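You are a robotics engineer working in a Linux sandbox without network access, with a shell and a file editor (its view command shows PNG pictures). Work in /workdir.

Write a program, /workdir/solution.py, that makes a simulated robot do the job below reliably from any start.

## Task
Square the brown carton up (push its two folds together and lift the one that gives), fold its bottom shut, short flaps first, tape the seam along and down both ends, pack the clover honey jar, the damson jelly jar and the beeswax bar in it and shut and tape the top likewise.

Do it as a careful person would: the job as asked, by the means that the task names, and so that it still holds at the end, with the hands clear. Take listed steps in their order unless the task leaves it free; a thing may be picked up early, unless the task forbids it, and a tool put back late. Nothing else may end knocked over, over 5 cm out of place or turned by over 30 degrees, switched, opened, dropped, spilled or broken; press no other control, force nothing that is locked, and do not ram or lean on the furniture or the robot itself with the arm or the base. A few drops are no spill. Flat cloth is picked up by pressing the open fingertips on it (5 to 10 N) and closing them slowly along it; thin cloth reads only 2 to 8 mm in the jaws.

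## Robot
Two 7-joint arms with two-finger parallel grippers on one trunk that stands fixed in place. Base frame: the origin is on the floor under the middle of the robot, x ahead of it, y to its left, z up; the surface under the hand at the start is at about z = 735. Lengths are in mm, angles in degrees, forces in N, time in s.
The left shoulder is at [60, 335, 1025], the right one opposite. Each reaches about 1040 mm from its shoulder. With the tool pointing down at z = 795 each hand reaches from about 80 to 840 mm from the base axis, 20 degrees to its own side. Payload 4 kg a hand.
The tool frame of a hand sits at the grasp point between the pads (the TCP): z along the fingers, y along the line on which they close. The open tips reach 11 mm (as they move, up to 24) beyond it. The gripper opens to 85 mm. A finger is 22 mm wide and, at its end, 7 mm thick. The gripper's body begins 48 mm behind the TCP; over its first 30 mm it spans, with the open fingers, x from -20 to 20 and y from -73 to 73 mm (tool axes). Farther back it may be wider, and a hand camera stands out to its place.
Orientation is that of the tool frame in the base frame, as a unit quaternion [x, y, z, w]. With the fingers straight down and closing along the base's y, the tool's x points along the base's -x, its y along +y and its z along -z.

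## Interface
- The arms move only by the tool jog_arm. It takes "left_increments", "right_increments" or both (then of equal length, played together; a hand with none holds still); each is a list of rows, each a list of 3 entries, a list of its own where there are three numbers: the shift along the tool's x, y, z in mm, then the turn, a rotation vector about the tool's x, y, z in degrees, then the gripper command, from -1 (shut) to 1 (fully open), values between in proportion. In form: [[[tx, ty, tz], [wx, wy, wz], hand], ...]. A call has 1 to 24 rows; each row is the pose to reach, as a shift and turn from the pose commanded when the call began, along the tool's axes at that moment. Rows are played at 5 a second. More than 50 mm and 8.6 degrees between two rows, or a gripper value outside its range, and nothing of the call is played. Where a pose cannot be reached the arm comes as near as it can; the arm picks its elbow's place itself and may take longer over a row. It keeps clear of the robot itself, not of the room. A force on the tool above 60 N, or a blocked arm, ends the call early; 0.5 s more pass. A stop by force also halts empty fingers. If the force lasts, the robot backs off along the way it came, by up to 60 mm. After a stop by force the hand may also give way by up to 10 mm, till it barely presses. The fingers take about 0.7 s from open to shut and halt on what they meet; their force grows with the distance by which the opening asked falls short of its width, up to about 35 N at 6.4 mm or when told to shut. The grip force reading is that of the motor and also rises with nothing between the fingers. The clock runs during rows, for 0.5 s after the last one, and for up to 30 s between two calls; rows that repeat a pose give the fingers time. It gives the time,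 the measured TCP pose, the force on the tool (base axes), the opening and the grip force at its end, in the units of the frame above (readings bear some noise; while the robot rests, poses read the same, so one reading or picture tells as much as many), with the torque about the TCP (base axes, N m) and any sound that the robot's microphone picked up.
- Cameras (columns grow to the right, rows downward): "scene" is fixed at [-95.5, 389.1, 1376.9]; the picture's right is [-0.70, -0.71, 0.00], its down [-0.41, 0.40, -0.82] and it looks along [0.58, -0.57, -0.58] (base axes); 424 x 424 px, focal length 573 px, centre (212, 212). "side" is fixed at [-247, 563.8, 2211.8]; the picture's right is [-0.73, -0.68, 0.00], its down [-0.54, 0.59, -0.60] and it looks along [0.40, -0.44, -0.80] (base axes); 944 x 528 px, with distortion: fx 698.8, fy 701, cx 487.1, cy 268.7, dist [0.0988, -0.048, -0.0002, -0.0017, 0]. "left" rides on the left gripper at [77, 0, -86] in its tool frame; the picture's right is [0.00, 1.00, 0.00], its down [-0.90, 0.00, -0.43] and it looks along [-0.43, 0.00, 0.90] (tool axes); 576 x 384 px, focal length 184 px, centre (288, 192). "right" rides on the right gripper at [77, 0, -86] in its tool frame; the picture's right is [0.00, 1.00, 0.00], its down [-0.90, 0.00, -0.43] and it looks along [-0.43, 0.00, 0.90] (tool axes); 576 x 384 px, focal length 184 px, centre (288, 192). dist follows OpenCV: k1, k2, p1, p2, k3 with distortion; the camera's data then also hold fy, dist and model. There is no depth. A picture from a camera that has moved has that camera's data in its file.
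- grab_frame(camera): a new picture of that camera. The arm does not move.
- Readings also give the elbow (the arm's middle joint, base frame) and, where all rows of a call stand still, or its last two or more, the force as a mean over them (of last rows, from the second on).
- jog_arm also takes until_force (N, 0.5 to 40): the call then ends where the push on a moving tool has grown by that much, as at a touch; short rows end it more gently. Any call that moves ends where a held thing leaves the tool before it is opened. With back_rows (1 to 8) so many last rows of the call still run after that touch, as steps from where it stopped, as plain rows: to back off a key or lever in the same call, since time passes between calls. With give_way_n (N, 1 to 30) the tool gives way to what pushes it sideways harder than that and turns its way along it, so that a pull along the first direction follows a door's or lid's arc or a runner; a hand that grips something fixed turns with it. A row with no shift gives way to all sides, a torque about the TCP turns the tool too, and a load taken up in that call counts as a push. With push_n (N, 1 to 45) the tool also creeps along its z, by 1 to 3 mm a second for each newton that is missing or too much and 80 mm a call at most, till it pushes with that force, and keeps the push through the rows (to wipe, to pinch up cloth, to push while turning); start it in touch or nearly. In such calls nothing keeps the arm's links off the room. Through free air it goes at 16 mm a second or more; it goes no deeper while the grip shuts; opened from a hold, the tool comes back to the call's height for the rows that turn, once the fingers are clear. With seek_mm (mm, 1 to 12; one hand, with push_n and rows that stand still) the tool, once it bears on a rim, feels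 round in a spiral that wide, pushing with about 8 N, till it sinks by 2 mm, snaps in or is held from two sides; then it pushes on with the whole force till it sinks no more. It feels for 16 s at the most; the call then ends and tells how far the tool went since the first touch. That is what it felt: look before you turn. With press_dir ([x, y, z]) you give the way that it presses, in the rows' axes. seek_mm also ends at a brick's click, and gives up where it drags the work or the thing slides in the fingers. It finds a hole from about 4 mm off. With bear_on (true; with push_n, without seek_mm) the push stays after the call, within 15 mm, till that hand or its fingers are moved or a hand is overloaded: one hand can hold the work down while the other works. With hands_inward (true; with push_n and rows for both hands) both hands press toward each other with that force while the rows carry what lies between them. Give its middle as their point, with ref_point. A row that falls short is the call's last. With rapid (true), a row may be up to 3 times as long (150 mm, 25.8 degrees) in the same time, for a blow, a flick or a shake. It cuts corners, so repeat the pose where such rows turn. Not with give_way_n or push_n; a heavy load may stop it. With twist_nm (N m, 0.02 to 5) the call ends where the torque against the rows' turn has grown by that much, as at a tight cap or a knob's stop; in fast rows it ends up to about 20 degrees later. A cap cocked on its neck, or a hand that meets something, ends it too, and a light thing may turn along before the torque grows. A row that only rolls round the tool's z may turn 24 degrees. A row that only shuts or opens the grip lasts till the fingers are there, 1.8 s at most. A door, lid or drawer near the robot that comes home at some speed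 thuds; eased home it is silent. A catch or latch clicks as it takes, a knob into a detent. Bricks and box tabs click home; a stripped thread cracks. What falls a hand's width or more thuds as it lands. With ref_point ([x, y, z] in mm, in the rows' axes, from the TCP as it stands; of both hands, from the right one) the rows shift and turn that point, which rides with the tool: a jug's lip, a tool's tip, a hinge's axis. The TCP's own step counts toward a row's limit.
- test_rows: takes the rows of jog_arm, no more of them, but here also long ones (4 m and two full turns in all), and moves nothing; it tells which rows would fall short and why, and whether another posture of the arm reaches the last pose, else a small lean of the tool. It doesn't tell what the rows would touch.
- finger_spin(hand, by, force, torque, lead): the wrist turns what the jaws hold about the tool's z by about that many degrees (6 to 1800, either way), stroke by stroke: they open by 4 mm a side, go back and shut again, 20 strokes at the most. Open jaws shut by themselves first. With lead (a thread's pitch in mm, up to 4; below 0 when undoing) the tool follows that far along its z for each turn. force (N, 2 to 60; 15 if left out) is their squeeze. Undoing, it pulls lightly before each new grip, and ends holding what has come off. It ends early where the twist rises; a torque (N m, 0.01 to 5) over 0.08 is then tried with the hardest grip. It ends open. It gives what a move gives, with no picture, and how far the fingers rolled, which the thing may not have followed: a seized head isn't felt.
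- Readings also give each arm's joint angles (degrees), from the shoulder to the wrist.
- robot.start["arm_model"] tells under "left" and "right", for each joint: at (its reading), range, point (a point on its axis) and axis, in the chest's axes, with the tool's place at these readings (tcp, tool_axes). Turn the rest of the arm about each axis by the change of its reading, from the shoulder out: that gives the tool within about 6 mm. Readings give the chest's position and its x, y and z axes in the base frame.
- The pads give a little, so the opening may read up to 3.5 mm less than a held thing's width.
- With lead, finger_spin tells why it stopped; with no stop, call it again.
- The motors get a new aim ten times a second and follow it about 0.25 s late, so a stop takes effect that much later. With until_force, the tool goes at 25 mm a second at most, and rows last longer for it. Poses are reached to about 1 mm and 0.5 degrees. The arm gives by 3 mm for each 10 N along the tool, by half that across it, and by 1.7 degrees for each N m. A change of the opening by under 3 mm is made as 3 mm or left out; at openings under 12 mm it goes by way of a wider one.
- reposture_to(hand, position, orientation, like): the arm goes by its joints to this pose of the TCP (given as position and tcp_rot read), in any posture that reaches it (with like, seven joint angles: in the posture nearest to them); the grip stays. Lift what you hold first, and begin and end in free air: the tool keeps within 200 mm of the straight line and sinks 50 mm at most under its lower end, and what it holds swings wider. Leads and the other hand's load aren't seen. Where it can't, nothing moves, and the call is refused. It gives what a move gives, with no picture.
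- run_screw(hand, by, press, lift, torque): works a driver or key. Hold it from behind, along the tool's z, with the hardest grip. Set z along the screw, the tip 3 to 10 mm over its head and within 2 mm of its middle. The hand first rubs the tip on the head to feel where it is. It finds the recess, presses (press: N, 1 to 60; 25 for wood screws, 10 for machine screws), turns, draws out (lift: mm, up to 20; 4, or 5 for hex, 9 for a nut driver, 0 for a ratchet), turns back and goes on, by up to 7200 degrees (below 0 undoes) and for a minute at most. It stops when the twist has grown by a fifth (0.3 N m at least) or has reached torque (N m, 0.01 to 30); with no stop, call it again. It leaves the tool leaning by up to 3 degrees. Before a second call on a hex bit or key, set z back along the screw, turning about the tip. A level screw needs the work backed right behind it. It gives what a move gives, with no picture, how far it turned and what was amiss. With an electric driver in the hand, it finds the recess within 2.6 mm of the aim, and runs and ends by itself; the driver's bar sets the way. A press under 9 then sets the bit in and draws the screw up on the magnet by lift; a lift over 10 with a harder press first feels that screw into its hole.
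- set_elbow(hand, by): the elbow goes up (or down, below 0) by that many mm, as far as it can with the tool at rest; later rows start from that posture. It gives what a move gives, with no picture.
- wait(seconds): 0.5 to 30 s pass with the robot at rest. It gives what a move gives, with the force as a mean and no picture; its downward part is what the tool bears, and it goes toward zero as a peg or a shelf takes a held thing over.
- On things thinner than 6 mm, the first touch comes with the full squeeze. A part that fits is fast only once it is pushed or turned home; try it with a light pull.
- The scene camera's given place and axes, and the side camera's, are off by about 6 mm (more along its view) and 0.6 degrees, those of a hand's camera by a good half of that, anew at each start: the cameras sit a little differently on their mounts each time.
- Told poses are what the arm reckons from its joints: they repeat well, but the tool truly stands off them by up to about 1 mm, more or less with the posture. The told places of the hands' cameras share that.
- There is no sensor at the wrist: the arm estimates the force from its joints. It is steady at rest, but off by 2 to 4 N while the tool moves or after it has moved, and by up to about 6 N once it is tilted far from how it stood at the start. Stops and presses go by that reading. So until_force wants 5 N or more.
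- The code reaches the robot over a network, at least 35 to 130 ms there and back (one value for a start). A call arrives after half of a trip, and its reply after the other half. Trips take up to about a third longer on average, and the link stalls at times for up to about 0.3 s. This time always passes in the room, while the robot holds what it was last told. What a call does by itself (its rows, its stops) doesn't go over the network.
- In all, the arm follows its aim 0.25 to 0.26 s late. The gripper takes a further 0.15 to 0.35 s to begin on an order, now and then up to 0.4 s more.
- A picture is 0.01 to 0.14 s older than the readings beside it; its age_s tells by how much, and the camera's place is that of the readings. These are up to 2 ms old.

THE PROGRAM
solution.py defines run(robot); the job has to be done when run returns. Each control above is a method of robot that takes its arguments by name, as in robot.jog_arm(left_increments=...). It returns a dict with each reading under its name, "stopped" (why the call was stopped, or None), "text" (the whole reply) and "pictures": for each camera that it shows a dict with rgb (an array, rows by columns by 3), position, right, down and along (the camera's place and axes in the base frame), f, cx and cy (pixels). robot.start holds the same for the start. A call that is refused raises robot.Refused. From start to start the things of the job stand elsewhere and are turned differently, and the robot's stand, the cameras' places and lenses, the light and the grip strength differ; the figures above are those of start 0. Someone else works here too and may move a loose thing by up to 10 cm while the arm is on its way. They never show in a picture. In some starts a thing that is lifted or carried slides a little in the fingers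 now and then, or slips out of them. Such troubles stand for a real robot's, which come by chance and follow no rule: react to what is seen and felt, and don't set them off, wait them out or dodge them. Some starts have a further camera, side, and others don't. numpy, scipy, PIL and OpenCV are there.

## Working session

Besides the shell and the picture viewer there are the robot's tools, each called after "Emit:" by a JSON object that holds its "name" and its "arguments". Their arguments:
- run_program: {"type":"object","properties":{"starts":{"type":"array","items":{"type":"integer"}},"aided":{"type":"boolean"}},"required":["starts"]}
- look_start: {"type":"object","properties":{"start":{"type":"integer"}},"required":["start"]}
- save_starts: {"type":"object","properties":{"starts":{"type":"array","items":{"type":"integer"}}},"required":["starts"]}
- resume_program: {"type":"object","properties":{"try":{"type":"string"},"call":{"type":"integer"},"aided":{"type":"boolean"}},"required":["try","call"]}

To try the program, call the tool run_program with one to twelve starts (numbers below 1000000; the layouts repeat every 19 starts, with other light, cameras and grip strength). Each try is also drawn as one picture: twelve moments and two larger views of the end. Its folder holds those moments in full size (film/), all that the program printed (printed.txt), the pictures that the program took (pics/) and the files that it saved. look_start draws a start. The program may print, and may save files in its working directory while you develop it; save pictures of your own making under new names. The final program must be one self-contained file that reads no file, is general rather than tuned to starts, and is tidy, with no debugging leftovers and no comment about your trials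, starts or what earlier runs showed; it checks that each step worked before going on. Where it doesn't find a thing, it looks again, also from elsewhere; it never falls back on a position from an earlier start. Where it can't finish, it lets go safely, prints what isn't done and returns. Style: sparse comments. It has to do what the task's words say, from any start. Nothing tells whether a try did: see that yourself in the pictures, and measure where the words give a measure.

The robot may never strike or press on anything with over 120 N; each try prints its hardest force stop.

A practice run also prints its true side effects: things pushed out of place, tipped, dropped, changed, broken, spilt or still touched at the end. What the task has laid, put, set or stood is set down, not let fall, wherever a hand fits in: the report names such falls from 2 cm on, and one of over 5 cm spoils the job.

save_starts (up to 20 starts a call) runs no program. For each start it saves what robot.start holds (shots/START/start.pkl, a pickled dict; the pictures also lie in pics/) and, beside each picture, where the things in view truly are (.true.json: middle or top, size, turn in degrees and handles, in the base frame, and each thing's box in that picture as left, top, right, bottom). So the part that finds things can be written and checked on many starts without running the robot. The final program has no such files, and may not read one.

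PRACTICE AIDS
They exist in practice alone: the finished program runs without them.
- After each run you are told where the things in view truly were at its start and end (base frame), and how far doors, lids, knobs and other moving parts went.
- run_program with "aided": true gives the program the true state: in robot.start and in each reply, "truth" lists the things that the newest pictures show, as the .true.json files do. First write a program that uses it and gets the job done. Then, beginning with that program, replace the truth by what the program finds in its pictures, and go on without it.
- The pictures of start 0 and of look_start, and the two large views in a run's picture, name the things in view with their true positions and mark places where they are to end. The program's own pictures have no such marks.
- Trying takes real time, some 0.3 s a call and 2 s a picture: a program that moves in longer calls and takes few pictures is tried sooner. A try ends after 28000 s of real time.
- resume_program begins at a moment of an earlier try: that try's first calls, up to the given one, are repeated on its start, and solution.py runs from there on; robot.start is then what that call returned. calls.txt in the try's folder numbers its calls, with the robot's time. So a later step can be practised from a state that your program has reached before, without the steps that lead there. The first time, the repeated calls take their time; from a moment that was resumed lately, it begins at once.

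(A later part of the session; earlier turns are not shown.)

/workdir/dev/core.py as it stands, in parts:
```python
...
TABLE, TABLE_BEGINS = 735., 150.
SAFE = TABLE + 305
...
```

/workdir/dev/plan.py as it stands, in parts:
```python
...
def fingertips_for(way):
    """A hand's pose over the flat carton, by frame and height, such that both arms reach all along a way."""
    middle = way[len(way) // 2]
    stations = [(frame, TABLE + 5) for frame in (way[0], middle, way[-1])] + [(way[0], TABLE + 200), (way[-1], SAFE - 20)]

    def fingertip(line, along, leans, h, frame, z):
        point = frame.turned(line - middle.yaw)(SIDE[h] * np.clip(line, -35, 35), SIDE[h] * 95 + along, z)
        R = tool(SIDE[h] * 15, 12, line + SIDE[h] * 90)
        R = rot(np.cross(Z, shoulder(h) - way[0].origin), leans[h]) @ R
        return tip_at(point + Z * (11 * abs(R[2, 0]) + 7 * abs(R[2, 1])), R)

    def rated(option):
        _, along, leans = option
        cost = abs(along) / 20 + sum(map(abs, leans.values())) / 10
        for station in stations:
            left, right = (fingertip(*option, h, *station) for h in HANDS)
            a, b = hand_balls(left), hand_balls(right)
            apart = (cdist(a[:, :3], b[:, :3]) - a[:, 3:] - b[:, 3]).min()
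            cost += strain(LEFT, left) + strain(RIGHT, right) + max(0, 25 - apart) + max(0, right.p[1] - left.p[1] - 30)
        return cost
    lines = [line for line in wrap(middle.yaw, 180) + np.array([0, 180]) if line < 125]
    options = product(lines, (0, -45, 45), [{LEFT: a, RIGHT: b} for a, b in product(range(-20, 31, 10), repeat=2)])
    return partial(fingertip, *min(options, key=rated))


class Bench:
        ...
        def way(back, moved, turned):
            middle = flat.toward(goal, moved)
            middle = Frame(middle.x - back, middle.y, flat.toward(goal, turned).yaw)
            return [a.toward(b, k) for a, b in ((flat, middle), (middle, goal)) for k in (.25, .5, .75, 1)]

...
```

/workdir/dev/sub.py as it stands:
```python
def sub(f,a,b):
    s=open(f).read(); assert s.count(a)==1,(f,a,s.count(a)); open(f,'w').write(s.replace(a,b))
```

```bash
cd /workdir/dev; python - <<'E'
from sub import sub
sub('plan.py', """    stations = [(frame, TABLE + 5) for frame in (way[0], middle, way[-1])] + [(way[0], TABLE + 200), (way[-1], SAFE - 20)]
""", """    stations = [(way[0], TABLE + 200), *[(f, TABLE + 5) for f in (way[0], middle, way[-1])], (way[-1], SAFE - 20)]
""")
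E
python final.py; python lint.py; cp ../solution.py ../sol075.py; rm -rf ../dev_bak_075; mkdir ../dev_bak_075; cp core.py see.py plan.py hands.py job.py dbg.py ../dev_bak_075/
```

```text
unused def __call__
ready_gun unused {'attempt'}
stand_up unused {'attempt'}
square_up unused {'attempt'}
tidy unused {'attempt'}
```

Emit:
{"name": "run_program", "arguments": {"starts": [200,201,202,203,204,205,206,207,208,209,210,211]}}

```text
start 200: the program ran to its end; ended at 974 s after 452 calls; force stops 0; side effects: none; picture: runs/075_start200/film.png
truly, at the start (base frame, mm): brown carton middle [417.0, -99.0, 737.0], turned -63.0 degrees; clover honey jar middle [469.0, 111.0, 768.0], turned 164.0 degrees; brown carton inside top [378.0, -119.0, 813.0], turned -63.0 degrees; damson jelly jar middle [293.0, 125.0, 768.0], turned 174.0 degrees; beeswax bar middle [527.0, 252.0, 747.0], turned 30.0 degrees; brown carton back wall middle [486.0, -232.0, 746.0], turned to 178.0 degrees (shut 90.0, open 0.0); brown carton back bottom flap middle [406.0, -273.0, 746.0], turned to 0.0 degrees (shut 90.0, open 0.0); brown carton back top flap middle [565.0, -192.0, 746.0], turned to 0.0 degrees (shut 90.0, open 0.0); brown carton right top flap middle [577.0, -225.0, 739.0], turned to -0.0 degrees (shut 90.0, open 0.0); brown carton front bottom flap middle [338.0, -139.0, 737.0], turned to 0.0 degrees (shut 90.0, open 0.0); brown carton front top flap middle [496.0, -58.0, 737.0], turned to 0.0 degrees (shut 90.0, open 0.0); brown carton left wall middle [401.0, -68.0, 743.0], turned to 2.0 degrees (shut 90.0, open 0.0); red tape gun middle [511.0, -469.0, 764.0], turned 3.0 degrees; carton leaflet middle [759.0, -150.0, 868.0], turned -90.0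 degrees; brown carton left bottom flap middle [326.0, -106.0, 743.0], turned to 0.0 degrees (shut 90.0, open 0.0); brown carton left top flap middle [477.0, -29.0, 743.0], turned to 0.0 degrees (shut 90.0, open 0.0)
truly, at the end (base frame, mm): brown carton middle [515.0, -174.0, 787.0], turned -66.0 degrees; clover honey jar middle [415.0, -137.0, 775.0], turned 176.0 degrees; brown carton inside top [445.0, -205.0, 743.0], turned -66.0 degrees; damson jelly jar middle [478.0, -278.0, 775.0], turned -162.0 degrees; beeswax bar middle [446.0, -206.0, 754.0], turned 114.0 degrees; brown carton right top flap middle [474.0, -274.0, 834.0], turned to 90.0 degrees (shut 90.0, open 0.0); red tape gun middle [511.0, -471.0, 764.0], turned 4.0 degrees; brown carton right wall middle [490.0, -309.0, 787.0], turned to 88.4 degrees (shut 90.0, open 0.0); brown carton back top flap middle [411.0, -224.0, 838.0], turned to 90.2 degrees (shut 90.0, open 0.0); brown carton left top flap middle [417.0, -139.0, 834.0], turned to 90.0 degrees (shut 90.0, open 0.0); brown carton front top flap middle [480.0, -189.0, 838.0], turned to 90.3 degrees (shut 90.0, open 0.0); brown carton left wall middle [400.0, -104.0, 787.0], turned to 88.4 degrees (shut 90.0, open 0.0); brown carton back wall middle [376.0, -239.0, 787.0], turned to 91.6 degrees (shut 90.0, open 0.0); brown carton back bottom flap middle [411.0, -224.0, 737.0], turned to 90.0 degrees (shut 90.0, open 0.0); brown carton left bottom flap middle [417.0, -139.0, 740.0], turned to 89.7 degrees (shut 90.0, open 0.0); brown carton front bottom flap middle [480.0, -189.0, 737.0], turned to 90.0 degrees (shut 90.0, open 0.0)
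truly, parts that move: brown carton back wall turns from 90 (shut) to 0 (open) degrees: 178 at the start, 45.9 to 178 on the way, 91.6 at the end; brown carton back bottom flap turns from 90 (shut) to 0 (open) degrees: 0 at the start, 0 to 90.3 on the way, 90 at the end; brown carton back top flap turns from 90 (shut) to 0 (open) degrees: 0 at the start, -0.1 to 90.3 on the way, 90.2 at the end; brown carton right top flap turns from 90 (shut) to 0 (open) degrees: -0 at the start, -0 to 111.7 on the way, 90 at the end; brown carton front bottom flap turns from 90 (shut) to 0 (open) degrees: 0 at the start, 0 to 90.3 on the way, 90 at the end; brown carton front top flap turns from 90 (shut) to 0 (open) degrees: 0 at the start, 0 to 91.1 on the way, 90.3 at the end; brown carton left wall turns from 90 (shut) to 0 (open) degrees: 2 at the start, 2 to 134.1 on the way, 88.4 at the end; brown carton left bottom flap turns from 90 (shut) to 0 (open) degrees: 0 at the start, 0 to 149.3 on the way, 89.7 at the end
Done.

start 201: the program ran to its end; ended at 885 s after 417 calls; force stops 0; side effects: none; picture: runs/075_start201/film.png
truly, at the start (base frame, mm): brown carton middle [480.0, -205.0, 737.0], turned -90.0 degrees; clover honey jar middle [343.0, 15.0, 768.0], turned 177.0 degrees; brown carton inside top [435.0, -205.0, 813.0], turned -90.0 degrees; damson jelly jar middle [483.0, 87.0, 768.0], turned 68.0 degrees; beeswax bar middle [649.0, 0.0, 747.0], turned 41.0 degrees; brown carton back wall middle [480.0, -355.0, 746.0], turned to 178.0 degrees (shut 90.0, open 0.0); brown carton back bottom flap middle [391.0, -355.0, 746.0], turned to 0.0 degrees (shut 90.0, open 0.0); brown carton right wall middle [480.0, -390.0, 739.0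], turned to 2.0 degrees (shut 90.0, open 0.0); brown carton back top flap middle [569.0, -355.0, 746.0], turned to 0.0 degrees (shut 90.0, open 0.0); brown carton left wall middle [480.0, -170.0, 743.0], turned to 2.0 degrees (shut 90.0, open 0.0); brown carton front bottom flap middle [391.0, -205.0, 737.0], turned to 0.0 degrees (shut 90.0, open 0.0); brown carton right bottom flap middle [395.0, -390.0, 739.0], turned to -0.0 degrees (shut 90.0, open 0.0); brown carton left bottom flap middle [395.0, -170.0, 743.0], turned to 0.0 degrees (shut 90.0, open 0.0); brown carton front top flap middle [569.0, -205.0, 737.0], turned to 0.0 degrees (shut 90.0, open 0.0); brown carton right top flap middle [565.0, -390.0, 739.0], turned to -0.0 degrees (shut 90.0, open 0.0); brown carton left top flap middle [565.0, -170.0, 743.0], turned to 0.0 degrees (shut 90.0, open 0.0)
truly, at the end (base frame, mm): brown carton middle [515.0, -174.0, 787.0], turned -67.0 degrees; clover honey jar middle [414.0, -135.0, 775.0], turned -175.0 degrees; brown carton inside top [445.0, -205.0, 743.0], turned -67.0 degrees; damson jelly jar middle [476.0, -277.0, 775.0], turned 77.0 degrees; beeswax bar middle [444.0, -205.0, 754.0], turned -66.0 degrees; brown carton right top flap middle [474.0, -275.0, 834.0], turned to 90.0 degrees (shut 90.0, open 0.0); brown carton right wall middle [490.0, -310.0, 787.0], turned to 88.2 degrees (shut 90.0, open 0.0); red tape gun middle [495.0, -610.0, 764.0], turned 4.0 degrees; brown carton back top flap middle [411.0, -224.0, 838.0], turned to 90.3 degrees (shut 90.0, open 0.0); brown carton left top flap middle [418.0, -139.0, 834.0], turned to 90.0 degrees (shut 90.0, open 0.0); brown carton front top flap middle [480.0, -190.0, 838.0], turned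 to 90.3 degrees (shut 90.0, open 0.0); brown carton left wall middle [401.0, -104.0, 787.0], turned to 88.2 degrees (shut 90.0, open 0.0); brown carton back wall middle [376.0, -239.0, 787.0], turned to 91.8 degrees (shut 90.0, open 0.0); brown carton right bottom flap middle [474.0, -275.0, 740.0], turned to 89.7 degrees (shut 90.0, open 0.0); brown carton back bottom flap middle [411.0, -224.0, 737.0], turned to 90.0 degrees (shut 90.0, open 0.0); brown carton left bottom flap middle [418.0, -139.0, 740.0], turned to 89.7 degrees (shut 90.0, open 0.0)
truly, parts that move: brown carton back wall turns from 90 (shut) to 0 (open) degrees: 178 at the start, 46 to 178 on the way, 91.8 at the end; brown carton back bottom flap turns from 90 (shut) to 0 (open) degrees: 0 at the start, 0 to 90.3 on the way, 90 at the end; brown carton right wall turns from 90 (shut) to 0 (open) degrees: 2 at the start, 2 to 134 on the way, 88.2 at the end; brown carton back top flap turns from 90 (shut) to 0 (open) degrees: 0 at the start, -0.2 to 90.3 on the way, 90.3 at the end; brown carton left wall turns from 90 (shut) to 0 (open) degrees: 2 at the start, 2 to 134 on the way, 88.2 at the end; brown carton front bottom flap turns from 90 (shut) to 0 (open) degrees: 0 at the start, 0 to 90.3 on the way, 90 at the end; brown carton right bottom flap turns from 90 (shut) to 0 (open) degrees: -0 at the start, -0 to 148.9 on the way, 89.7 at the end; brown carton left bottom flap turns from 90 (shut) to 0 (open) degrees: 0 at the start, 0 to 149.2 on the way, 89.7 at the end
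Done.

start 202: the program ran to its end; ended at 912 s after 434 calls; force stops 0; side effects: none; picture: runs/075_start202/film.png
truly, at the start (base frame, mm): brown carton middle [343.0, -1.0, 737.0], turned -69.0 degrees; clover honey jar middle [313.0, 308.0, 768.0], turned 173.0 degrees; brown carton inside top [302.0, -17.0, 813.0], turned -69.0 degrees; damson jelly jar middle [415.0, 241.0, 768.0], turned -74.0 degrees; beeswax bar middle [520.0, 132.0, 747.0], turned 82.0 degrees; brown carton left wall middle [331.0, 32.0, 743.0], turned to 2.0 degrees (shut 90.0, open 0.0); brown carton left top flap middle [410.0, 63.0, 743.0], turned to 0.0 degrees (shut 90.0, open 0.0); brown carton front top flap middle [426.0, 31.0, 737.0], turned to 0.0 degrees (shut 90.0, open 0.0); brown carton back wall middle [397.0, -141.0, 746.0], turned to 178.0 degrees (shut 90.0, open 0.0); brown carton left bottom flap middle [252.0, 2.0, 743.0], turned to 0.0 degrees (shut 90.0, open 0.0); brown carton back top flap middle [480.0, -109.0, 746.0], turned to 0.0 degrees (shut 90.0, open 0.0); brown carton front bottom flap middle [261.0, -33.0, 737.0], turned to 0.0 degrees (shut 90.0, open 0.0); brown carton back bottom flap middle [314.0, -172.0, 746.0], turned to 0.0 degrees (shut 90.0, open 0.0); carton leaflet middle [684.0, -97.0, 868.0], turned -92.0 degrees
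truly, at the end (base frame, mm): brown carton middle [516.0, -174.0, 787.0], turned -67.0 degrees; clover honey jar middle [415.0, -137.0, 775.0], turned -180.0 degrees; brown carton inside top [445.0, -204.0, 743.0], turned -67.0 degrees; damson jelly jar middle [475.0, -279.0, 775.0], turned -66.0 degrees; beeswax bar middle [445.0, -207.0, 754.0], turned 113.0 degrees; brown carton right top flap middle [474.0, -275.0, 834.0], turned to 90.0 degrees (shut 90.0, open 0.0); red tape gun middle [508.0, -447.0, 764.0], turned 25.0 degrees; brown carton right wall middle [490.0, -310.0, 787.0], turned to 87.5 degrees (shut 90.0, open 0.0); brown carton back top flap middle [412.0, -224.0, 838.0], turned to 90.3 degrees (shut 90.0, open 0.0); brown carton left top flap middle [419.0, -138.0, 834.0], turned to 90.0 degrees (shut 90.0, open 0.0); brown carton front top flap middle [481.0, -189.0, 838.0], turned to 90.3 degrees (shut 90.0, open 0.0); brown carton left wall middle [403.0, -103.0, 787.0], turned to 87.5 degrees (shut 90.0, open 0.0); brown carton back wall middle [377.0, -239.0, 787.0], turned to 92.5 degrees (shut 90.0, open 0.0); carton leaflet middle [686.0, -97.0, 868.0], turned -92.0 degrees; brown carton back bottom flap middle [412.0, -224.0, 737.0], turned to 90.0 degrees (shut 90.0, open 0.0); brown carton left bottom flap middle [419.0, -138.0, 740.0], turned to 89.7 degrees (shut 90.0, open 0.0)
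truly, parts that move: brown carton left wall turns from 90 (shut) to 0 (open) degrees: 2 at the start, 2 to 133.3 on the way, 87.5 at the end; brown carton left top flap turns from 90 (shut) to 0 (open) degrees: 0 at the start, 0 to 111.2 on the way, 90 at the end; brown carton front top flap turns from 90 (shut) to 0 (open) degrees: 0 at the start, 0 to 90.9 on the way, 90.3 at the end; brown carton back wall turns from 90 (shut) to 0 (open) degrees: 178 at the start, 46.8 to 178 on the way, 92.5 at the end; brown carton left bottom flap turns from 90 (shut) to 0 (open) degrees: 0 at the start, -0.2 to 149.1 on the way, 89.7 at the end; brown carton back top flap turns from 90 (shut) to 0 (open) degrees: 0 at the start, -0.1 to 90.3 on the way, 90.3 at the end; brown carton front bottom flap turns from 90 (shut) to 0 (open) degrees: 0 at the start, 0 to 90.3 on the way, 90 at the end; brown carton back bottom flap turns from 90 (shut) to 0 (open) degrees: 0 at the start, 0 to 90.4 on the way, 90 at the end
Done.

start 203: the program ran to its end; ended at 972 s after 474 calls; force stops 0; side effects: none; picture: runs/075_start203/film.png
truly, at the start (base frame, mm): brown carton middle [472.0, -126.0, 737.0], turned -116.0 degrees; clover honey jar middle [563.0, 66.0, 768.0], turned -37.0 degrees; brown carton inside top [432.0, -106.0, 813.0], turned -116.0 degrees; damson jelly jar middle [414.0, 99.0, 768.0], turned 169.0 degrees; beeswax bar middle [667.0, 196.0, 747.0], turned -54.0 degrees; brown carton back top flap middle [486.0, -300.0, 746.0], turned to 0.0 degrees (shut 90.0, open 0.0); brown carton back wall middle [406.0, -261.0, 746.0], turned to 178.0 degrees (shut 90.0, open 0.0); brown carton back bottom flap middle [326.0, -222.0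, 746.0], turned to 0.0 degrees (shut 90.0, open 0.0); brown carton front top flap middle [552.0, -165.0, 737.0], turned to 0.0 degrees (shut 90.0, open 0.0); brown carton right bottom flap middle [314.0, -255.0, 739.0], turned to -0.0 degrees (shut 90.0, open 0.0); brown carton left top flap middle [564.0, -132.0, 743.0], turned to 0.0 degrees (shut 90.0, open 0.0); brown carton left wall middle [487.0, -94.0, 743.0], turned to 2.0 degrees (shut 90.0, open 0.0); brown carton front bottom flap middle [392.0, -87.0, 737.0], turned to 0.0 degrees (shut 90.0, open 0.0); brown carton left bottom flap middle [411.0, -57.0, 743.0], turned to 0.0 degrees (shut 90.0, open 0.0); carton leaflet middle [746.0, -117.0, 868.0], turned -82.0 degrees; red tape gun middle [531.0, -538.0, 764.0], turned -14.0 degrees
truly, at the end (base frame, mm): brown carton middle [515.0, -174.0, 787.0], turned -67.0 degrees; clover honey jar middle [414.0, -135.0, 775.0], turned 47.0 degrees; brown carton inside top [445.0, -204.0, 743.0], turned -67.0 degrees; damson jelly jar middle [476.0, -278.0, 775.0], turned 178.0 degrees; beeswax bar middle [446.0, -208.0, 754.0], turned -67.0 degrees; brown carton right top flap middle [473.0, -275.0, 834.0], turned to 90.0 degrees (shut 90.0, open 0.0); brown carton right wall middle [489.0, -310.0, 787.0], turned to 87.5 degrees (shut 90.0, open 0.0); red tape gun middle [532.0, -540.0, 764.0], turned -14.0 degrees; brown carton back top flap middle [411.0, -225.0, 838.0], turned to 90.2 degrees (shut 90.0, open 0.0); brown carton left top flap middle [419.0, -138.0, 834.0], turned to 90.0 degrees (shut 90.0, open 0.0); brown carton front top flap middle [480.0, -189.0, 838.0], turned to 90.3 degrees (shut 90.0, open 0.0); brown carton left wall middle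 [402.0, -104.0, 787.0], turned to 87.5 degrees (shut 90.0, open 0.0); brown carton back wall middle [376.0, -239.0, 787.0], turned to 92.5 degrees (shut 90.0, open 0.0); brown carton right bottom flap middle [473.0, -275.0, 740.0], turned to 89.7 degrees (shut 90.0, open 0.0); brown carton back bottom flap middle [411.0, -225.0, 737.0], turned to 90.0 degrees (shut 90.0, open 0.0); brown carton left bottom flap middle [419.0, -138.0, 740.0], turned to 89.7 degrees (shut 90.0, open 0.0)
truly, parts that move: brown carton back top flap turns from 90 (shut) to 0 (open) degrees: 0 at the start, -0.1 to 90.3 on the way, 90.2 at the end; brown carton back wall turns from 90 (shut) to 0 (open) degrees: 178 at the start, 47.8 to 178 on the way, 92.5 at the end; brown carton back bottom flap turns from 90 (shut) to 0 (open) degrees: 0 at the start, 0 to 90.4 on the way, 90 at the end; brown carton front top flap turns from 90 (shut) to 0 (open) degrees: 0 at the start, 0 to 90.9 on the way, 90.3 at the end; brown carton right bottom flap turns from 90 (shut) to 0 (open) degrees: -0 at the start, -0.6 to 149.5 on the way, 89.7 at the end; brown carton left top flap turns from 90 (shut) to 0 (open) degrees: 0 at the start, 0 to 111.4 on the way, 90 at the end; brown carton left wall turns from 90 (shut) to 0 (open) degrees: 2 at the start, 2 to 132.2 on the way, 87.5 at the end; brown carton front bottom flap turns from 90 (shut) to 0 (open) degrees: 0 at the start, 0 to 90.4 on the way, 90 at the end
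Done.

start 204: the program ran to its end; ended at 931 s after 444 calls; force stops 0; side effects: none; picture: runs/075_start204/film.png
truly, at the start (base frame, mm): brown carton middle [323.0, -162.0, 737.0], turned -17.0 degrees; clover honey jar middle [436.0, 174.0, 768.0], turned -170.0 degrees; brown carton inside top [310.0, -205.0, 813.0], turned -17.0 degrees; damson jelly jar middle [426.0, 15.0, 768.0], turned -87.0 degrees; beeswax bar middle [337.0, 189.0, 747.0], turned 137.0 degrees; brown carton back bottom flap middle [441.0, -290.0, 746.0], turned to 0.0 degrees (shut 90.0, open 0.0); brown carton back wall middle [466.0, -205.0, 746.0], turned to 178.0 degrees (shut 90.0, open 0.0); brown carton right wall middle [500.0, -215.0, 739.0], turned to 2.0 degrees (shut 90.0, open 0.0); brown carton back top flap middle [492.0, -120.0, 746.0], turned to 0.0 degrees (shut 90.0, open 0.0); brown carton right top flap middle [524.0, -133.0, 739.0], turned to -0.0 degrees (shut 90.0, open 0.0); carton leaflet middle [723.0, -143.0, 868.0], turned -97.0 degrees; brown carton front bottom flap middle [297.0, -247.0, 737.0], turned to 0.0 degrees (shut 90.0, open 0.0); brown carton left bottom flap middle [265.0, -233.0, 743.0], turned to 0.0 degrees (shut 90.0, open 0.0); brown carton left wall middle [289.0, -152.0, 743.0], turned to 2.0 degrees (shut 90.0, open 0.0); brown carton front top flap middle [348.0, -77.0, 737.0], turned to 0.0 degrees (shut 90.0, open 0.0); brown carton left top flap middle [313.0, -71.0, 743.0], turned to 0.0 degrees (shut 90.0, open 0.0)
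truly, at the end (base frame, mm): brown carton middle [516.0, -173.0, 787.0], turned -67.0 degrees; clover honey jar middle [416.0, -137.0, 775.0], turned -162.0 degrees; brown carton inside top [445.0, -204.0, 743.0], turned -67.0 degrees; damson jelly jar middle [478.0, -279.0, 775.0], turned -78.0 degrees; beeswax bar middle [447.0, -208.0, 754.0], turned 113.0 degrees; brown carton right top flap middle [474.0, -274.0, 834.0], turned to 90.0 degrees (shut 90.0, open 0.0); brown carton right wall middle [490.0, -309.0, 787.0], turned to 87.9 degrees (shut 90.0, open 0.0); red tape gun middle [387.0, -610.0, 764.0], turned 11.0 degrees; brown carton back top flap middle [412.0, -224.0, 838.0], turned to 90.3 degrees (shut 90.0, open 0.0); brown carton left top flap middle [418.0, -138.0, 834.0], turned to 90.0 degrees (shut 90.0, open 0.0); brown carton front top flap middle [481.0, -189.0, 838.0], turned to 90.3 degrees (shut 90.0, open 0.0); brown carton left wall middle [402.0, -104.0, 787.0], turned to 87.9 degrees (shut 90.0, open 0.0); brown carton back wall middle [377.0, -239.0, 787.0], turned to 92.1 degrees (shut 90.0, open 0.0); brown carton back bottom flap middle [412.0, -224.0, 737.0], turned to 90.0 degrees (shut 90.0, open 0.0); brown carton left bottom flap middle [418.0, -138.0, 740.0], turned to 89.7 degrees (shut 90.0, open 0.0); brown carton front bottom flap middle [481.0, -189.0, 737.0], turned to 90.0 degrees (shut 90.0, open 0.0)
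truly, parts that move: brown carton back bottom flap turns from 90 (shut) to 0 (open) degrees: 0 at the start, 0 to 90.3 on the way, 90 at the end; brown carton back wall turns from 90 (shut) to 0 (open) degrees: 178 at the start, 45.6 to 178 on the way, 92.1 at the end; brown carton right wall turns from 90 (shut) to 0 (open) degrees: 2 at the start, 2 to 134.4 on the way, 87.9 at the end; brown carton back top flap turns from 90 (shut) to 0 (open) degrees: 0 at the start, -1.4 to 90.3 on the way, 90.3 at the end; brown carton right top flap turns from 90 (shut) to 0 (open) degrees: -0 at the start, -0 to 111.9 on the way, 90 at the end; brown carton front bottom flap turns from 90 (shut) to 0 (open) degrees: 0 at the start, 0 to 90.3 on the way, 90 at the end; brown carton left bottom flap turns from 90 (shut) to 0 (open) degrees: 0 at the start, 0 to 148.7 on the way, 89.7 at the end; brown carton left wall turns from 90 (shut) to 0 (open) degrees: 2 at the start, 2 to 134.4 on the way, 87.9 at the end
Done.

start 205: the program ran to its end; ended at 1030 s after 507 calls; force stops 0; side effects: none; picture: runs/075_start205/film.png
truly, at the start (base frame, mm): brown carton middle [428.0, -140.0, 737.0], turned -111.0 degrees; clover honey jar middle [437.0, 108.0, 768.0], turned 63.0 degrees; brown carton inside top [387.0, -124.0, 813.0], turned -111.0 degrees; damson jelly jar middle [444.0, 205.0, 768.0], turned -12.0 degrees; beeswax bar middle [323.0, 106.0, 747.0], turned -31.0 degrees; brown carton left top flap middle [520.0, -138.0, 743.0], turned to 0.0 degrees (shut 90.0, open 0.0); brown carton front top flap middle [511.0, -172.0, 737.0], turned to 0.0 degrees (shut 90.0, open 0.0); brown carton left wall middle [441.0, -107.0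, 743.0], turned to 2.0 degrees (shut 90.0, open 0.0); brown carton back top flap middle [456.0, -312.0, 746.0], turned to 0.0 degrees (shut 90.0, open 0.0); carton leaflet middle [701.0, -67.0, 868.0], turned -85.0 degrees; brown carton back wall middle [374.0, -279.0, 746.0], turned to 178.0 degrees (shut 90.0, open 0.0); brown carton right top flap middle [440.0, -343.0, 739.0], turned to -0.0 degrees (shut 90.0, open 0.0); brown carton left bottom flap middle [362.0, -76.0, 743.0], turned to 0.0 degrees (shut 90.0, open 0.0); brown carton right wall middle [361.0, -312.0, 739.0], turned to 2.0 degrees (shut 90.0, open 0.0); brown carton front bottom flap middle [346.0, -107.0, 737.0], turned to 0.0 degrees (shut 90.0, open 0.0); brown carton back bottom flap middle [291.0, -247.0, 746.0], turned to 0.0 degrees (shut 90.0, open 0.0)
truly, at the end (base frame, mm): brown carton middle [515.0, -173.0, 787.0], turned -67.0 degrees; clover honey jar middle [416.0, -134.0, 775.0], turned 40.0 degrees; brown carton inside top [444.0, -203.0, 743.0], turned -67.0 degrees; damson jelly jar middle [476.0, -276.0, 775.0], turned -3.0 degrees; beeswax bar middle [445.0, -204.0, 754.0], turned -67.0 degrees; brown carton right top flap middle [473.0, -274.0, 834.0], turned to 90.0 degrees (shut 90.0, open 0.0); red tape gun middle [451.0, -561.0, 764.0], turned 21.0 degrees; brown carton right wall middle [489.0, -309.0, 787.0], turned to 87.5 degrees (shut 90.0, open 0.0); brown carton back top flap middle [411.0, -224.0, 838.0], turned to 90.3 degrees (shut 90.0, open 0.0); brown carton left top flap middle [418.0, -137.0, 834.0], turned to 90.0 degrees (shut 90.0, open 0.0); brown carton front top flap middle [480.0, -188.0, 838.0], turned to 90.3 degrees (shut 90.0, open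 0.0); brown carton left wall middle [402.0, -103.0, 787.0], turned to 87.5 degrees (shut 90.0, open 0.0); brown carton back wall middle [376.0, -239.0, 787.0], turned to 92.5 degrees (shut 90.0, open 0.0); brown carton right bottom flap middle [473.0, -274.0, 740.0], turned to 89.7 degrees (shut 90.0, open 0.0); carton leaflet middle [701.0, -67.0, 868.0], turned -85.0 degrees; brown carton back bottom flap middle [411.0, -224.0, 737.0], turned to 90.0 degrees (shut 90.0, open 0.0)
truly, parts that move: brown carton left top flap turns from 90 (shut) to 0 (open) degrees: 0 at the start, 0 to 111.3 on the way, 90 at the end; brown carton front top flap turns from 90 (shut) to 0 (open) degrees: 0 at the start, -0.1 to 90.9 on the way, 90.3 at the end; brown carton left wall turns from 90 (shut) to 0 (open) degrees: 2 at the start, 2 to 133.1 on the way, 87.5 at the end; brown carton back top flap turns from 90 (shut) to 0 (open) degrees: 0 at the start, 0 to 90.3 on the way, 90.3 at the end; brown carton back wall turns from 90 (shut) to 0 (open) degrees: 178 at the start, 46.9 to 178 on the way, 92.5 at the end; brown carton right top flap turns from 90 (shut) to 0 (open) degrees: -0 at the start, -0 to 111.3 on the way, 90 at the end; brown carton left bottom flap turns from 90 (shut) to 0 (open) degrees: 0 at the start, 0 to 148.8 on the way, 89.7 at the end; brown carton right wall turns from 90 (shut) to 0 (open) degrees: 2 at the start, 2 to 133.1 on the way, 87.5 at the end
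Trouble at "pack the beeswax bar": stopped in row 9 (left hand): the held thing left the tool; the commanded pose is now the measured one
Done.

start 206: the program ran to its end; ended at 1149 s after 565 calls; force stops 0; side effects: none; picture: runs/075_start206/film.png
truly, at the start (base frame, mm): brown carton middle [478.0, -238.0, 737.0], turned -126.0 degrees; clover honey jar middle [325.0, 24.0, 768.0], turned 59.0 degrees; brown carton inside top [441.0, -212.0, 813.0], turned -126.0 degrees; damson jelly jar middle [532.0, 102.0, 768.0], turned 0.0 degrees; beeswax bar middle [440.0, -16.0, 747.0], turned -23.0 degrees; brown carton back top flap middle [462.0, -412.0, 746.0], turned to 0.0 degrees (shut 90.0, open 0.0); red tape gun middle [464.0, -550.0, 764.0], turned 22.0 degrees; brown carton back wall middle [390.0, -360.0, 746.0], turned to 178.0 degrees (shut 90.0, open 0.0); brown carton front top flap middle [550.0, -290.0, 737.0], turned to 0.0 degrees (shut 90.0, open 0.0); brown carton left top flap middle [567.0, -259.0, 743.0], turned to 0.0 degrees (shut 90.0, open 0.0); brown carton back bottom flap middle [318.0, -308.0, 746.0], turned to 0.0 degrees (shut 90.0, open 0.0); brown carton left wall middle [498.0, -210.0, 743.0], turned to 2.0 degrees (shut 90.0, open 0.0); brown carton front bottom flap middle [406.0, -186.0, 737.0], turned to 0.0 degrees (shut 90.0, open 0.0); brown carton left bottom flap middle [429.0, -160.0, 743.0], turned to 0.0 degrees (shut 90.0, open 0.0); carton leaflet middle [779.0, -277.0, 868.0], turned -91.0 degrees
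truly, at the end (base frame, mm): brown carton middle [515.0, -174.0, 787.0], turned -67.0 degrees; clover honey jar middle [416.0, -135.0, 775.0], turned 68.0 degrees; brown carton inside top [444.0, -204.0, 743.0], turned -67.0 degrees; damson jelly jar middle [476.0, -277.0, 775.0], turned 9.0 degrees; beeswax bar middle [446.0, -206.0, 754.0], turned -67.0 degrees; brown carton right top flap middle [473.0, -275.0, 834.0], turned to 90.0 degrees (shut 90.0, open 0.0); red tape gun middle [465.0, -550.0, 764.0], turned 22.0 degrees; brown carton right wall middle [489.0, -310.0, 787.0], turned to 87.5 degrees (shut 90.0, open 0.0); brown carton back top flap middle [411.0, -224.0, 838.0], turned to 90.3 degrees (shut 90.0, open 0.0); brown carton left top flap middle [418.0, -138.0, 834.0], turned to 90.0 degrees (shut 90.0, open 0.0); brown carton front top flap middle [480.0, -189.0, 838.0], turned to 90.3 degrees (shut 90.0, open 0.0); brown carton left wall middle [402.0, -104.0, 787.0], turned to 87.5 degrees (shut 90.0, open 0.0); brown carton back wall middle [376.0, -239.0, 787.0], turned to 92.5 degrees (shut 90.0, open 0.0); brown carton back bottom flap middle [411.0, -224.0, 737.0], turned to 90.0 degrees (shut 90.0, open 0.0); brown carton left bottom flap middle [418.0, -138.0, 740.0], turned to 89.7 degrees (shut 90.0, open 0.0); brown carton front bottom flap middle [480.0, -189.0, 737.0], turned to 90.0 degrees (shut 90.0, open 0.0)
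truly, parts that move: brown carton back top flap turns from 90 (shut) to 0 (open) degrees: 0 at the start, -0.2 to 90.3 on the way, 90.3 at the end; brown carton back wall turns from 90 (shut) to 0 (open) degrees: 178 at the start, 46.8 to 178 on the way, 92.5 at the end; brown carton front top flap turns from 90 (shut) to 0 (open) degrees: 0 at the start, -0.3 to 90.9 on the way, 90.3 at the end; brown carton left top flap turns from 90 (shut) to 0 (open) degrees: 0 at the start, 0 to 111.2 on the way, 90 at the end; brown carton back bottom flap turns from 90 (shut) to 0 (open) degrees: 0 at the start, 0 to 90.3 on the way, 90 at the end; brown carton left wall turns from 90 (shut) to 0 (open) degrees: 2 at the start, 2 to 133.2 on the way, 87.5 at the end; brown carton front bottom flap turns from 90 (shut) to 0 (open) degrees: 0 at the start, 0 to 90.3 on the way, 90 at the end; brown carton left bottom flap turns from 90 (shut) to 0 (open) degrees: 0 at the start, 0 to 149 on the way, 89.7 at the end
Trouble at "tape the bottom": the tape is not on all the way
Done.

start 207: the program ran to its end; ended at 929 s after 433 calls; force stops 0; side effects: none; picture: runs/075_start207/film.png
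truly, at the start (base frame, mm): brown carton middle [612.0, -71.0, 737.0], turned -95.0 degrees; clover honey jar middle [412.0, 215.0, 768.0], turned -101.0 degrees; brown carton inside top [568.0, -67.0, 813.0], turned -95.0 degrees; damson jelly jar middle [498.0, 113.0, 768.0], turned 60.0 degrees; beeswax bar middle [643.0, 248.0, 747.0], turned 86.0 degrees; brown carton back bottom flap middle [510.0, -212.0, 746.0], turned to 0.0 degrees (shut 90.0, open 0.0); brown carton back wall middle [599.0, -220.0, 746.0], turned to 178.0 degrees (shut 90.0, open 0.0); brown carton front bottom flap middle [524.0, -63.0, 737.0], turned to 0.0 degrees (shut 90.0, open 0.0); brown carton left bottom flap middle [531.0, -28.0, 743.0], turned to 0.0 degrees (shut 90.0, open 0.0); brown carton back top flap middle [687.0, -228.0, 746.0], turned to 0.0 degrees (shut 90.0, open 0.0); brown carton left wall middle [615.0, -36.0, 743.0], turned to 2.0 degrees (shut 90.0, open 0.0); red tape gun middle [541.0, -432.0, 764.0], turned 13.0 degrees; brown carton front top flap middle [701.0, -78.0, 737.0], turned to 0.0 degrees (shut 90.0, open 0.0); brown carton left top flap middle [700.0, -43.0, 743.0], turned to 0.0 degrees (shut 90.0, open 0.0); carton leaflet middle [882.0, -196.0, 868.0], turned -96.0 degrees
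truly, at the end (base frame, mm): brown carton middle [522.0, -175.0, 787.0], turned -67.0 degrees; clover honey jar middle [421.0, -137.0, 775.0], turned -92.0 degrees; brown carton inside top [452.0, -205.0, 743.0], turned -67.0 degrees; damson jelly jar middle [484.0, -278.0, 775.0], turned 69.0 degrees; beeswax bar middle [452.0, -208.0, 754.0], turned 114.0 degrees; brown carton right top flap middle [481.0, -275.0, 834.0], turned to 90.0 degrees (shut 90.0, open 0.0); red tape gun middle [542.0, -432.0, 764.0], turned 14.0 degrees; brown carton right wall middle [497.0, -310.0, 787.0], turned to 88.0 degrees (shut 90.0, open 0.0); brown carton back top flap middle [418.0, -225.0, 838.0], turned to 90.3 degrees (shut 90.0, open 0.0); brown carton left top flap middle [425.0, -139.0, 834.0], turned to 90.0 degrees (shut 90.0, open 0.0); brown carton front top flap middle [487.0, -190.0, 838.0], turned to 90.3 degrees (shut 90.0, open 0.0); brown carton left wall middle [408.0, -104.0, 787.0], turned to 88.0 degrees (shut 90.0, open 0.0); brown carton back wall middle [383.0, -240.0, 787.0], turned to 92.0 degrees (shut 90.0, open 0.0); brown carton back bottom flap middle [418.0, -225.0, 737.0], turned to 90.0 degrees (shut 90.0, open 0.0); brown carton left bottom flap middle [425.0, -139.0, 740.0], turned to 89.7 degrees (shut 90.0, open 0.0); brown carton front bottom flap middle [487.0, -190.0, 737.0], turned to 90.0 degrees (shut 90.0, open 0.0)
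truly, parts that move: brown carton back bottom flap turns from 90 (shut) to 0 (open) degrees: 0 at the start, 0 to 90.3 on the way, 90 at the end; brown carton back wall turns from 90 (shut) to 0 (open) degrees: 178 at the start, 46.2 to 178 on the way, 92 at the end; brown carton front bottom flap turns from 90 (shut) to 0 (open) degrees: 0 at the start, 0 to 90.3 on the way, 90 at the end; brown carton left bottom flap turns from 90 (shut) to 0 (open) degrees: 0 at the start, 0 to 147.2 on the way, 89.7 at the end; brown carton back top flap turns from 90 (shut) to 0 (open) degrees: 0 at the start, -0.5 to 90.3 on the way, 90.3 at the end; brown carton left wall turns from 90 (shut) to 0 (open) degrees: 2 at the start, 2 to 133.8 on the way, 88 at the end; brown carton front top flap turns from 90 (shut) to 0 (open) degrees: 0 at the start, 0 to 90.9 on the way, 90.3 at the end; brown carton left top flap turns from 90 (shut) to 0 (open) degrees: 0 at the start, 0 to 109.8 on the way, 90 at the end
Done.

start 208: the program ran to its end; ended at 976 s after 453 calls; force stops 0; side effects: none; picture: runs/075_start208/film.png
truly, at the start (base frame, mm): brown carton middle [412.0, -56.0, 737.0], turned -63.0 degrees; clover honey jar middle [483.0, 136.0, 768.0], turned 15.0 degrees; brown carton inside top [372.0, -76.0, 813.0], turned -63.0 degrees; damson jelly jar middle [612.0, 239.0, 768.0], turned -117.0 degrees; beeswax bar middle [598.0, 31.0, 747.0], turned 172.0 degrees; brown carton back wall middle [479.0, -190.0, 746.0], turned to 178.0 degrees (shut 90.0, open 0.0); brown carton back top flap middle [558.0, -150.0, 746.0], turned to 0.0 degrees (shut 90.0, open 0.0); brown carton back bottom flap middle [400.0, -230.0, 746.0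], turned to 0.0 degrees (shut 90.0, open 0.0); brown carton right bottom flap middle [419.0, -259.0, 739.0], turned to -0.0 degrees (shut 90.0, open 0.0); red tape gun middle [492.0, -423.0, 764.0], turned 26.0 degrees; brown carton front top flap middle [491.0, -16.0, 737.0], turned to 0.0 degrees (shut 90.0, open 0.0); brown carton left wall middle [396.0, -24.0, 743.0], turned to 2.0 degrees (shut 90.0, open 0.0); brown carton front bottom flap middle [332.0, -96.0, 737.0], turned to 0.0 degrees (shut 90.0, open 0.0); brown carton left top flap middle [472.0, 14.0, 743.0], turned to 0.0 degrees (shut 90.0, open 0.0); brown carton left bottom flap middle [320.0, -63.0, 743.0], turned to 0.0 degrees (shut 90.0, open 0.0); carton leaflet middle [798.0, -57.0, 868.0], turned -97.0 degrees
truly, at the end (base frame, mm): brown carton middle [515.0, -173.0, 787.0], turned -67.0 degrees; clover honey jar middle [414.0, -135.0, 775.0], turned 23.0 degrees; brown carton inside top [444.0, -203.0, 743.0], turned -67.0 degrees; damson jelly jar middle [475.0, -276.0, 775.0], turned -109.0 degrees; brown carton right top flap middle [473.0, -275.0, 834.0], turned to 90.0 degrees (shut 90.0, open 0.0); red tape gun middle [492.0, -423.0, 764.0], turned 26.0 degrees; brown carton right wall middle [489.0, -309.0, 787.0], turned to 87.5 degrees (shut 90.0, open 0.0); brown carton back top flap middle [411.0, -224.0, 838.0], turned to 90.2 degrees (shut 90.0, open 0.0); brown carton left top flap middle [418.0, -138.0, 834.0], turned to 90.0 degrees (shut 90.0, open 0.0); brown carton front top flap middle [479.0, -188.0, 838.0], turned to 90.3 degrees (shut 90.0, open 0.0); brown carton left wall middle [401.0, -104.0, 787.0], turned to 87.5 degrees (shut 90.0, open 0.0); brown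 carton back wall middle [376.0, -239.0, 787.0], turned to 92.5 degrees (shut 90.0, open 0.0); brown carton right bottom flap middle [473.0, -275.0, 740.0], turned to 89.7 degrees (shut 90.0, open 0.0); brown carton back bottom flap middle [411.0, -224.0, 737.0], turned to 90.0 degrees (shut 90.0, open 0.0); brown carton left bottom flap middle [418.0, -138.0, 740.0], turned to 89.7 degrees (shut 90.0, open 0.0); brown carton front bottom flap middle [479.0, -188.0, 737.0], turned to 90.0 degrees (shut 90.0, open 0.0)
truly, parts that move: brown carton back wall turns from 90 (shut) to 0 (open) degrees: 178 at the start, 46.6 to 178 on the way, 92.5 at the end; brown carton back top flap turns from 90 (shut) to 0 (open) degrees: 0 at the start, -0.1 to 90.3 on the way, 90.2 at the end; brown carton back bottom flap turns from 90 (shut) to 0 (open) degrees: 0 at the start, 0 to 90.3 on the way, 90 at the end; brown carton right bottom flap turns from 90 (shut) to 0 (open) degrees: -0 at the start, -0 to 149.4 on the way, 89.7 at the end; brown carton front top flap turns from 90 (shut) to 0 (open) degrees: 0 at the start, -0.3 to 90.9 on the way, 90.3 at the end; brown carton left wall turns from 90 (shut) to 0 (open) degrees: 2 at the start, 2 to 133.4 on the way, 87.5 at the end; brown carton front bottom flap turns from 90 (shut) to 0 (open) degrees: 0 at the start, 0 to 90.3 on the way, 90 at the end; brown carton left top flap turns from 90 (shut) to 0 (open) degrees: 0 at the start, 0 to 111.5 on the way, 90 at the end
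Done.

start 209: the program ran to its end; ended at 976 s after 476 calls; force stops 0; side effects: none; picture: runs/075_start209/film.png
truly, at the start (base frame, mm): brown carton middle [499.0, -106.0, 737.0], turned -100.0 degrees; clover honey jar middle [410.0, 66.0, 768.0], turned 76.0 degrees; brown carton inside top [455.0, -98.0, 813.0], turned -100.0 degrees; damson jelly jar middle [304.0, 23.0, 768.0], turned 44.0 degrees; beeswax bar middle [659.0, 30.0, 747.0], turned 131.0 degrees; brown carton back wall middle [473.0, -254.0, 746.0], turned to 178.0 degrees (shut 90.0, open 0.0); brown carton right wall middle [467.0, -288.0, 739.0], turned to 2.0 degrees (shut 90.0, open 0.0); brown carton back top flap middle [560.0, -269.0, 746.0], turned to 0.0 degrees (shut 90.0, open 0.0); brown carton back bottom flap middle [385.0, -238.0, 746.0], turned to 0.0 degrees (shut 90.0, open 0.0); brown carton right top flap middle [550.0, -303.0, 739.0], turned to -0.0 degrees (shut 90.0, open 0.0); brown carton right bottom flap middle [383.0, -273.0, 739.0], turned to -0.0 degrees (shut 90.0, open 0.0); carton leaflet middle [738.0, -299.0, 868.0], turned -90.0 degrees; brown carton front top flap middle [586.0, -121.0, 737.0], turned to 0.0 degrees (shut 90.0, open 0.0); brown carton left wall middle [505.0, -71.0, 743.0], turned to 2.0 degrees (shut 90.0, open 0.0); brown carton front bottom flap middle [411.0, -90.0, 737.0], turned to 0.0 degrees (shut 90.0, open 0.0); brown carton left top flap middle [589.0, -86.0, 743.0], turned to 0.0 degrees (shut 90.0, open 0.0)
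truly, at the end (base frame, mm): brown carton middle [515.0, -174.0, 787.0], turned -67.0 degrees; clover honey jar middle [415.0, -134.0, 775.0], turned 84.0 degrees; brown carton inside top [444.0, -204.0, 743.0], turned -67.0 degrees; damson jelly jar middle [475.0, -274.0, 775.0], turned 52.0 degrees; beeswax bar middle [446.0, -205.0, 754.0], turned 113.0 degrees; brown carton right top flap middle [473.0, -275.0, 834.0], turned to 90.0 degrees (shut 90.0, open 0.0); brown carton right wall middle [489.0, -310.0, 787.0], turned to 87.5 degrees (shut 90.0, open 0.0); red tape gun middle [455.0, -590.0, 764.0], turned 3.0 degrees; brown carton back top flap middle [411.0, -225.0, 838.0], turned to 90.3 degrees (shut 90.0, open 0.0); brown carton left top flap middle [418.0, -139.0, 834.0], turned to 90.0 degrees (shut 90.0, open 0.0); brown carton front top flap middle [480.0, -189.0, 838.0], turned to 90.3 degrees (shut 90.0, open 0.0); brown carton left wall middle [401.0, -104.0, 787.0], turned to 87.5 degrees (shut 90.0, open 0.0); brown carton back wall middle [376.0, -240.0, 787.0], turned to 92.5 degrees (shut 90.0, open 0.0); brown carton right bottom flap middle [473.0, -275.0, 740.0], turned to 89.7 degrees (shut 90.0, open 0.0); carton leaflet middle [738.0, -299.0, 868.0], turned -90.0 degrees; brown carton back bottom flap middle [411.0, -225.0, 737.0], turned to 90.0 degrees (shut 90.0, open 0.0)
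truly, parts that move: brown carton back wall turns from 90 (shut) to 0 (open) degrees: 178 at the start, 47 to 178 on the way, 92.5 at the end; brown carton right wall turns from 90 (shut) to 0 (open) degrees: 2 at the start, 2 to 133 on the way, 87.5 at the end; brown carton back top flap turns from 90 (shut) to 0 (open) degrees: 0 at the start, -0.3 to 90.3 on the way, 90.3 at the end; brown carton back bottom flap turns from 90 (shut) to 0 (open) degrees: 0 at the start, 0 to 90.3 on the way, 90 at the end; brown carton right top flap turns from 90 (shut) to 0 (open) degrees: -0 at the start, -0 to 110.3 on the way, 90 at the end; brown carton right bottom flap turns from 90 (shut) to 0 (open) degrees: -0 at the start, -0 to 149.8 on the way, 89.7 at the end; brown carton front top flap turns from 90 (shut) to 0 (open) degrees: 0 at the start, 0 to 90.9 on the way, 90.3 at the end; brown carton left wall turns from 90 (shut) to 0 (open) degrees: 2 at the start, 2 to 133 on the way, 87.5 at the end
Done.

start 210: the program ran to its end; ended at 965 s after 454 calls; force stops 0; side effects: none; picture: runs/075_start210/film.png
truly, at the start (base frame, mm): brown carton middle [350.0, 59.0, 737.0], turned -59.0 degrees; clover honey jar middle [514.0, 164.0, 768.0], turned -23.0 degrees; brown carton inside top [311.0, 36.0, 813.0], turned -59.0 degrees; damson jelly jar middle [458.0, 269.0, 768.0], turned 63.0 degrees; beeswax bar middle [297.0, 303.0, 747.0], turned 15.0 degrees; brown carton back wall middle [427.0, -70.0, 746.0], turned to 178.0 degrees (shut 90.0, open 0.0); brown carton left wall middle [331.0, 89.0, 743.0], turned to 2.0 degrees (shut 90.0, open 0.0); brown carton front bottom flap middle [273.0, 13.0, 737.0], turned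 to 0.0 degrees (shut 90.0, open 0.0); brown carton back bottom flap middle [351.0, -116.0, 746.0], turned to 0.0 degrees (shut 90.0, open 0.0); brown carton left bottom flap middle [259.0, 45.0, 743.0], turned to 0.0 degrees (shut 90.0, open 0.0); brown carton front top flap middle [426.0, 105.0, 737.0], turned to 0.0 degrees (shut 90.0, open 0.0); brown carton back top flap middle [503.0, -24.0, 746.0], turned to 0.0 degrees (shut 90.0, open 0.0); brown carton left top flap middle [404.0, 133.0, 743.0], turned to 0.0 degrees (shut 90.0, open 0.0); brown carton right wall middle [445.0, -100.0, 739.0], turned to 2.0 degrees (shut 90.0, open 0.0); brown carton right bottom flap middle [372.0, -144.0, 739.0], turned to -0.0 degrees (shut 90.0, open 0.0); brown carton right top flap middle [518.0, -56.0, 739.0], turned to -0.0 degrees (shut 90.0, open 0.0)
truly, at the end (base frame, mm): brown carton middle [515.0, -175.0, 787.0], turned -66.0 degrees; clover honey jar middle [412.0, -137.0, 775.0], turned -21.0 degrees; brown carton inside top [444.0, -205.0, 743.0], turned -66.0 degrees; damson jelly jar middle [474.0, -277.0, 775.0], turned 72.0 degrees; beeswax bar middle [442.0, -207.0, 754.0], turned 114.0 degrees; brown carton right top flap middle [474.0, -275.0, 834.0], turned to 90.0 degrees (shut 90.0, open 0.0); red tape gun middle [405.0, -429.0, 764.0], turned 19.0 degrees; brown carton right wall middle [490.0, -310.0, 787.0], turned to 88.5 degrees (shut 90.0, open 0.0); brown carton back top flap middle [410.0, -224.0, 838.0], turned to 90.3 degrees (shut 90.0, open 0.0); brown carton left top flap middle [416.0, -139.0, 834.0], turned to 90.0 degrees (shut 90.0, open 0.0); brown carton front top flap middle [480.0, -190.0, 838.0], turned to 90.3 degrees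 (shut 90.0, open 0.0); brown carton left wall middle [400.0, -105.0, 787.0], turned to 88.5 degrees (shut 90.0, open 0.0); brown carton back wall middle [376.0, -240.0, 787.0], turned to 91.5 degrees (shut 90.0, open 0.0); brown carton right bottom flap middle [474.0, -275.0, 740.0], turned to 89.7 degrees (shut 90.0, open 0.0); brown carton back bottom flap middle [410.0, -224.0, 737.0], turned to 90.0 degrees (shut 90.0, open 0.0); brown carton left bottom flap middle [416.0, -139.0, 740.0], turned to 89.7 degrees (shut 90.0, open 0.0)
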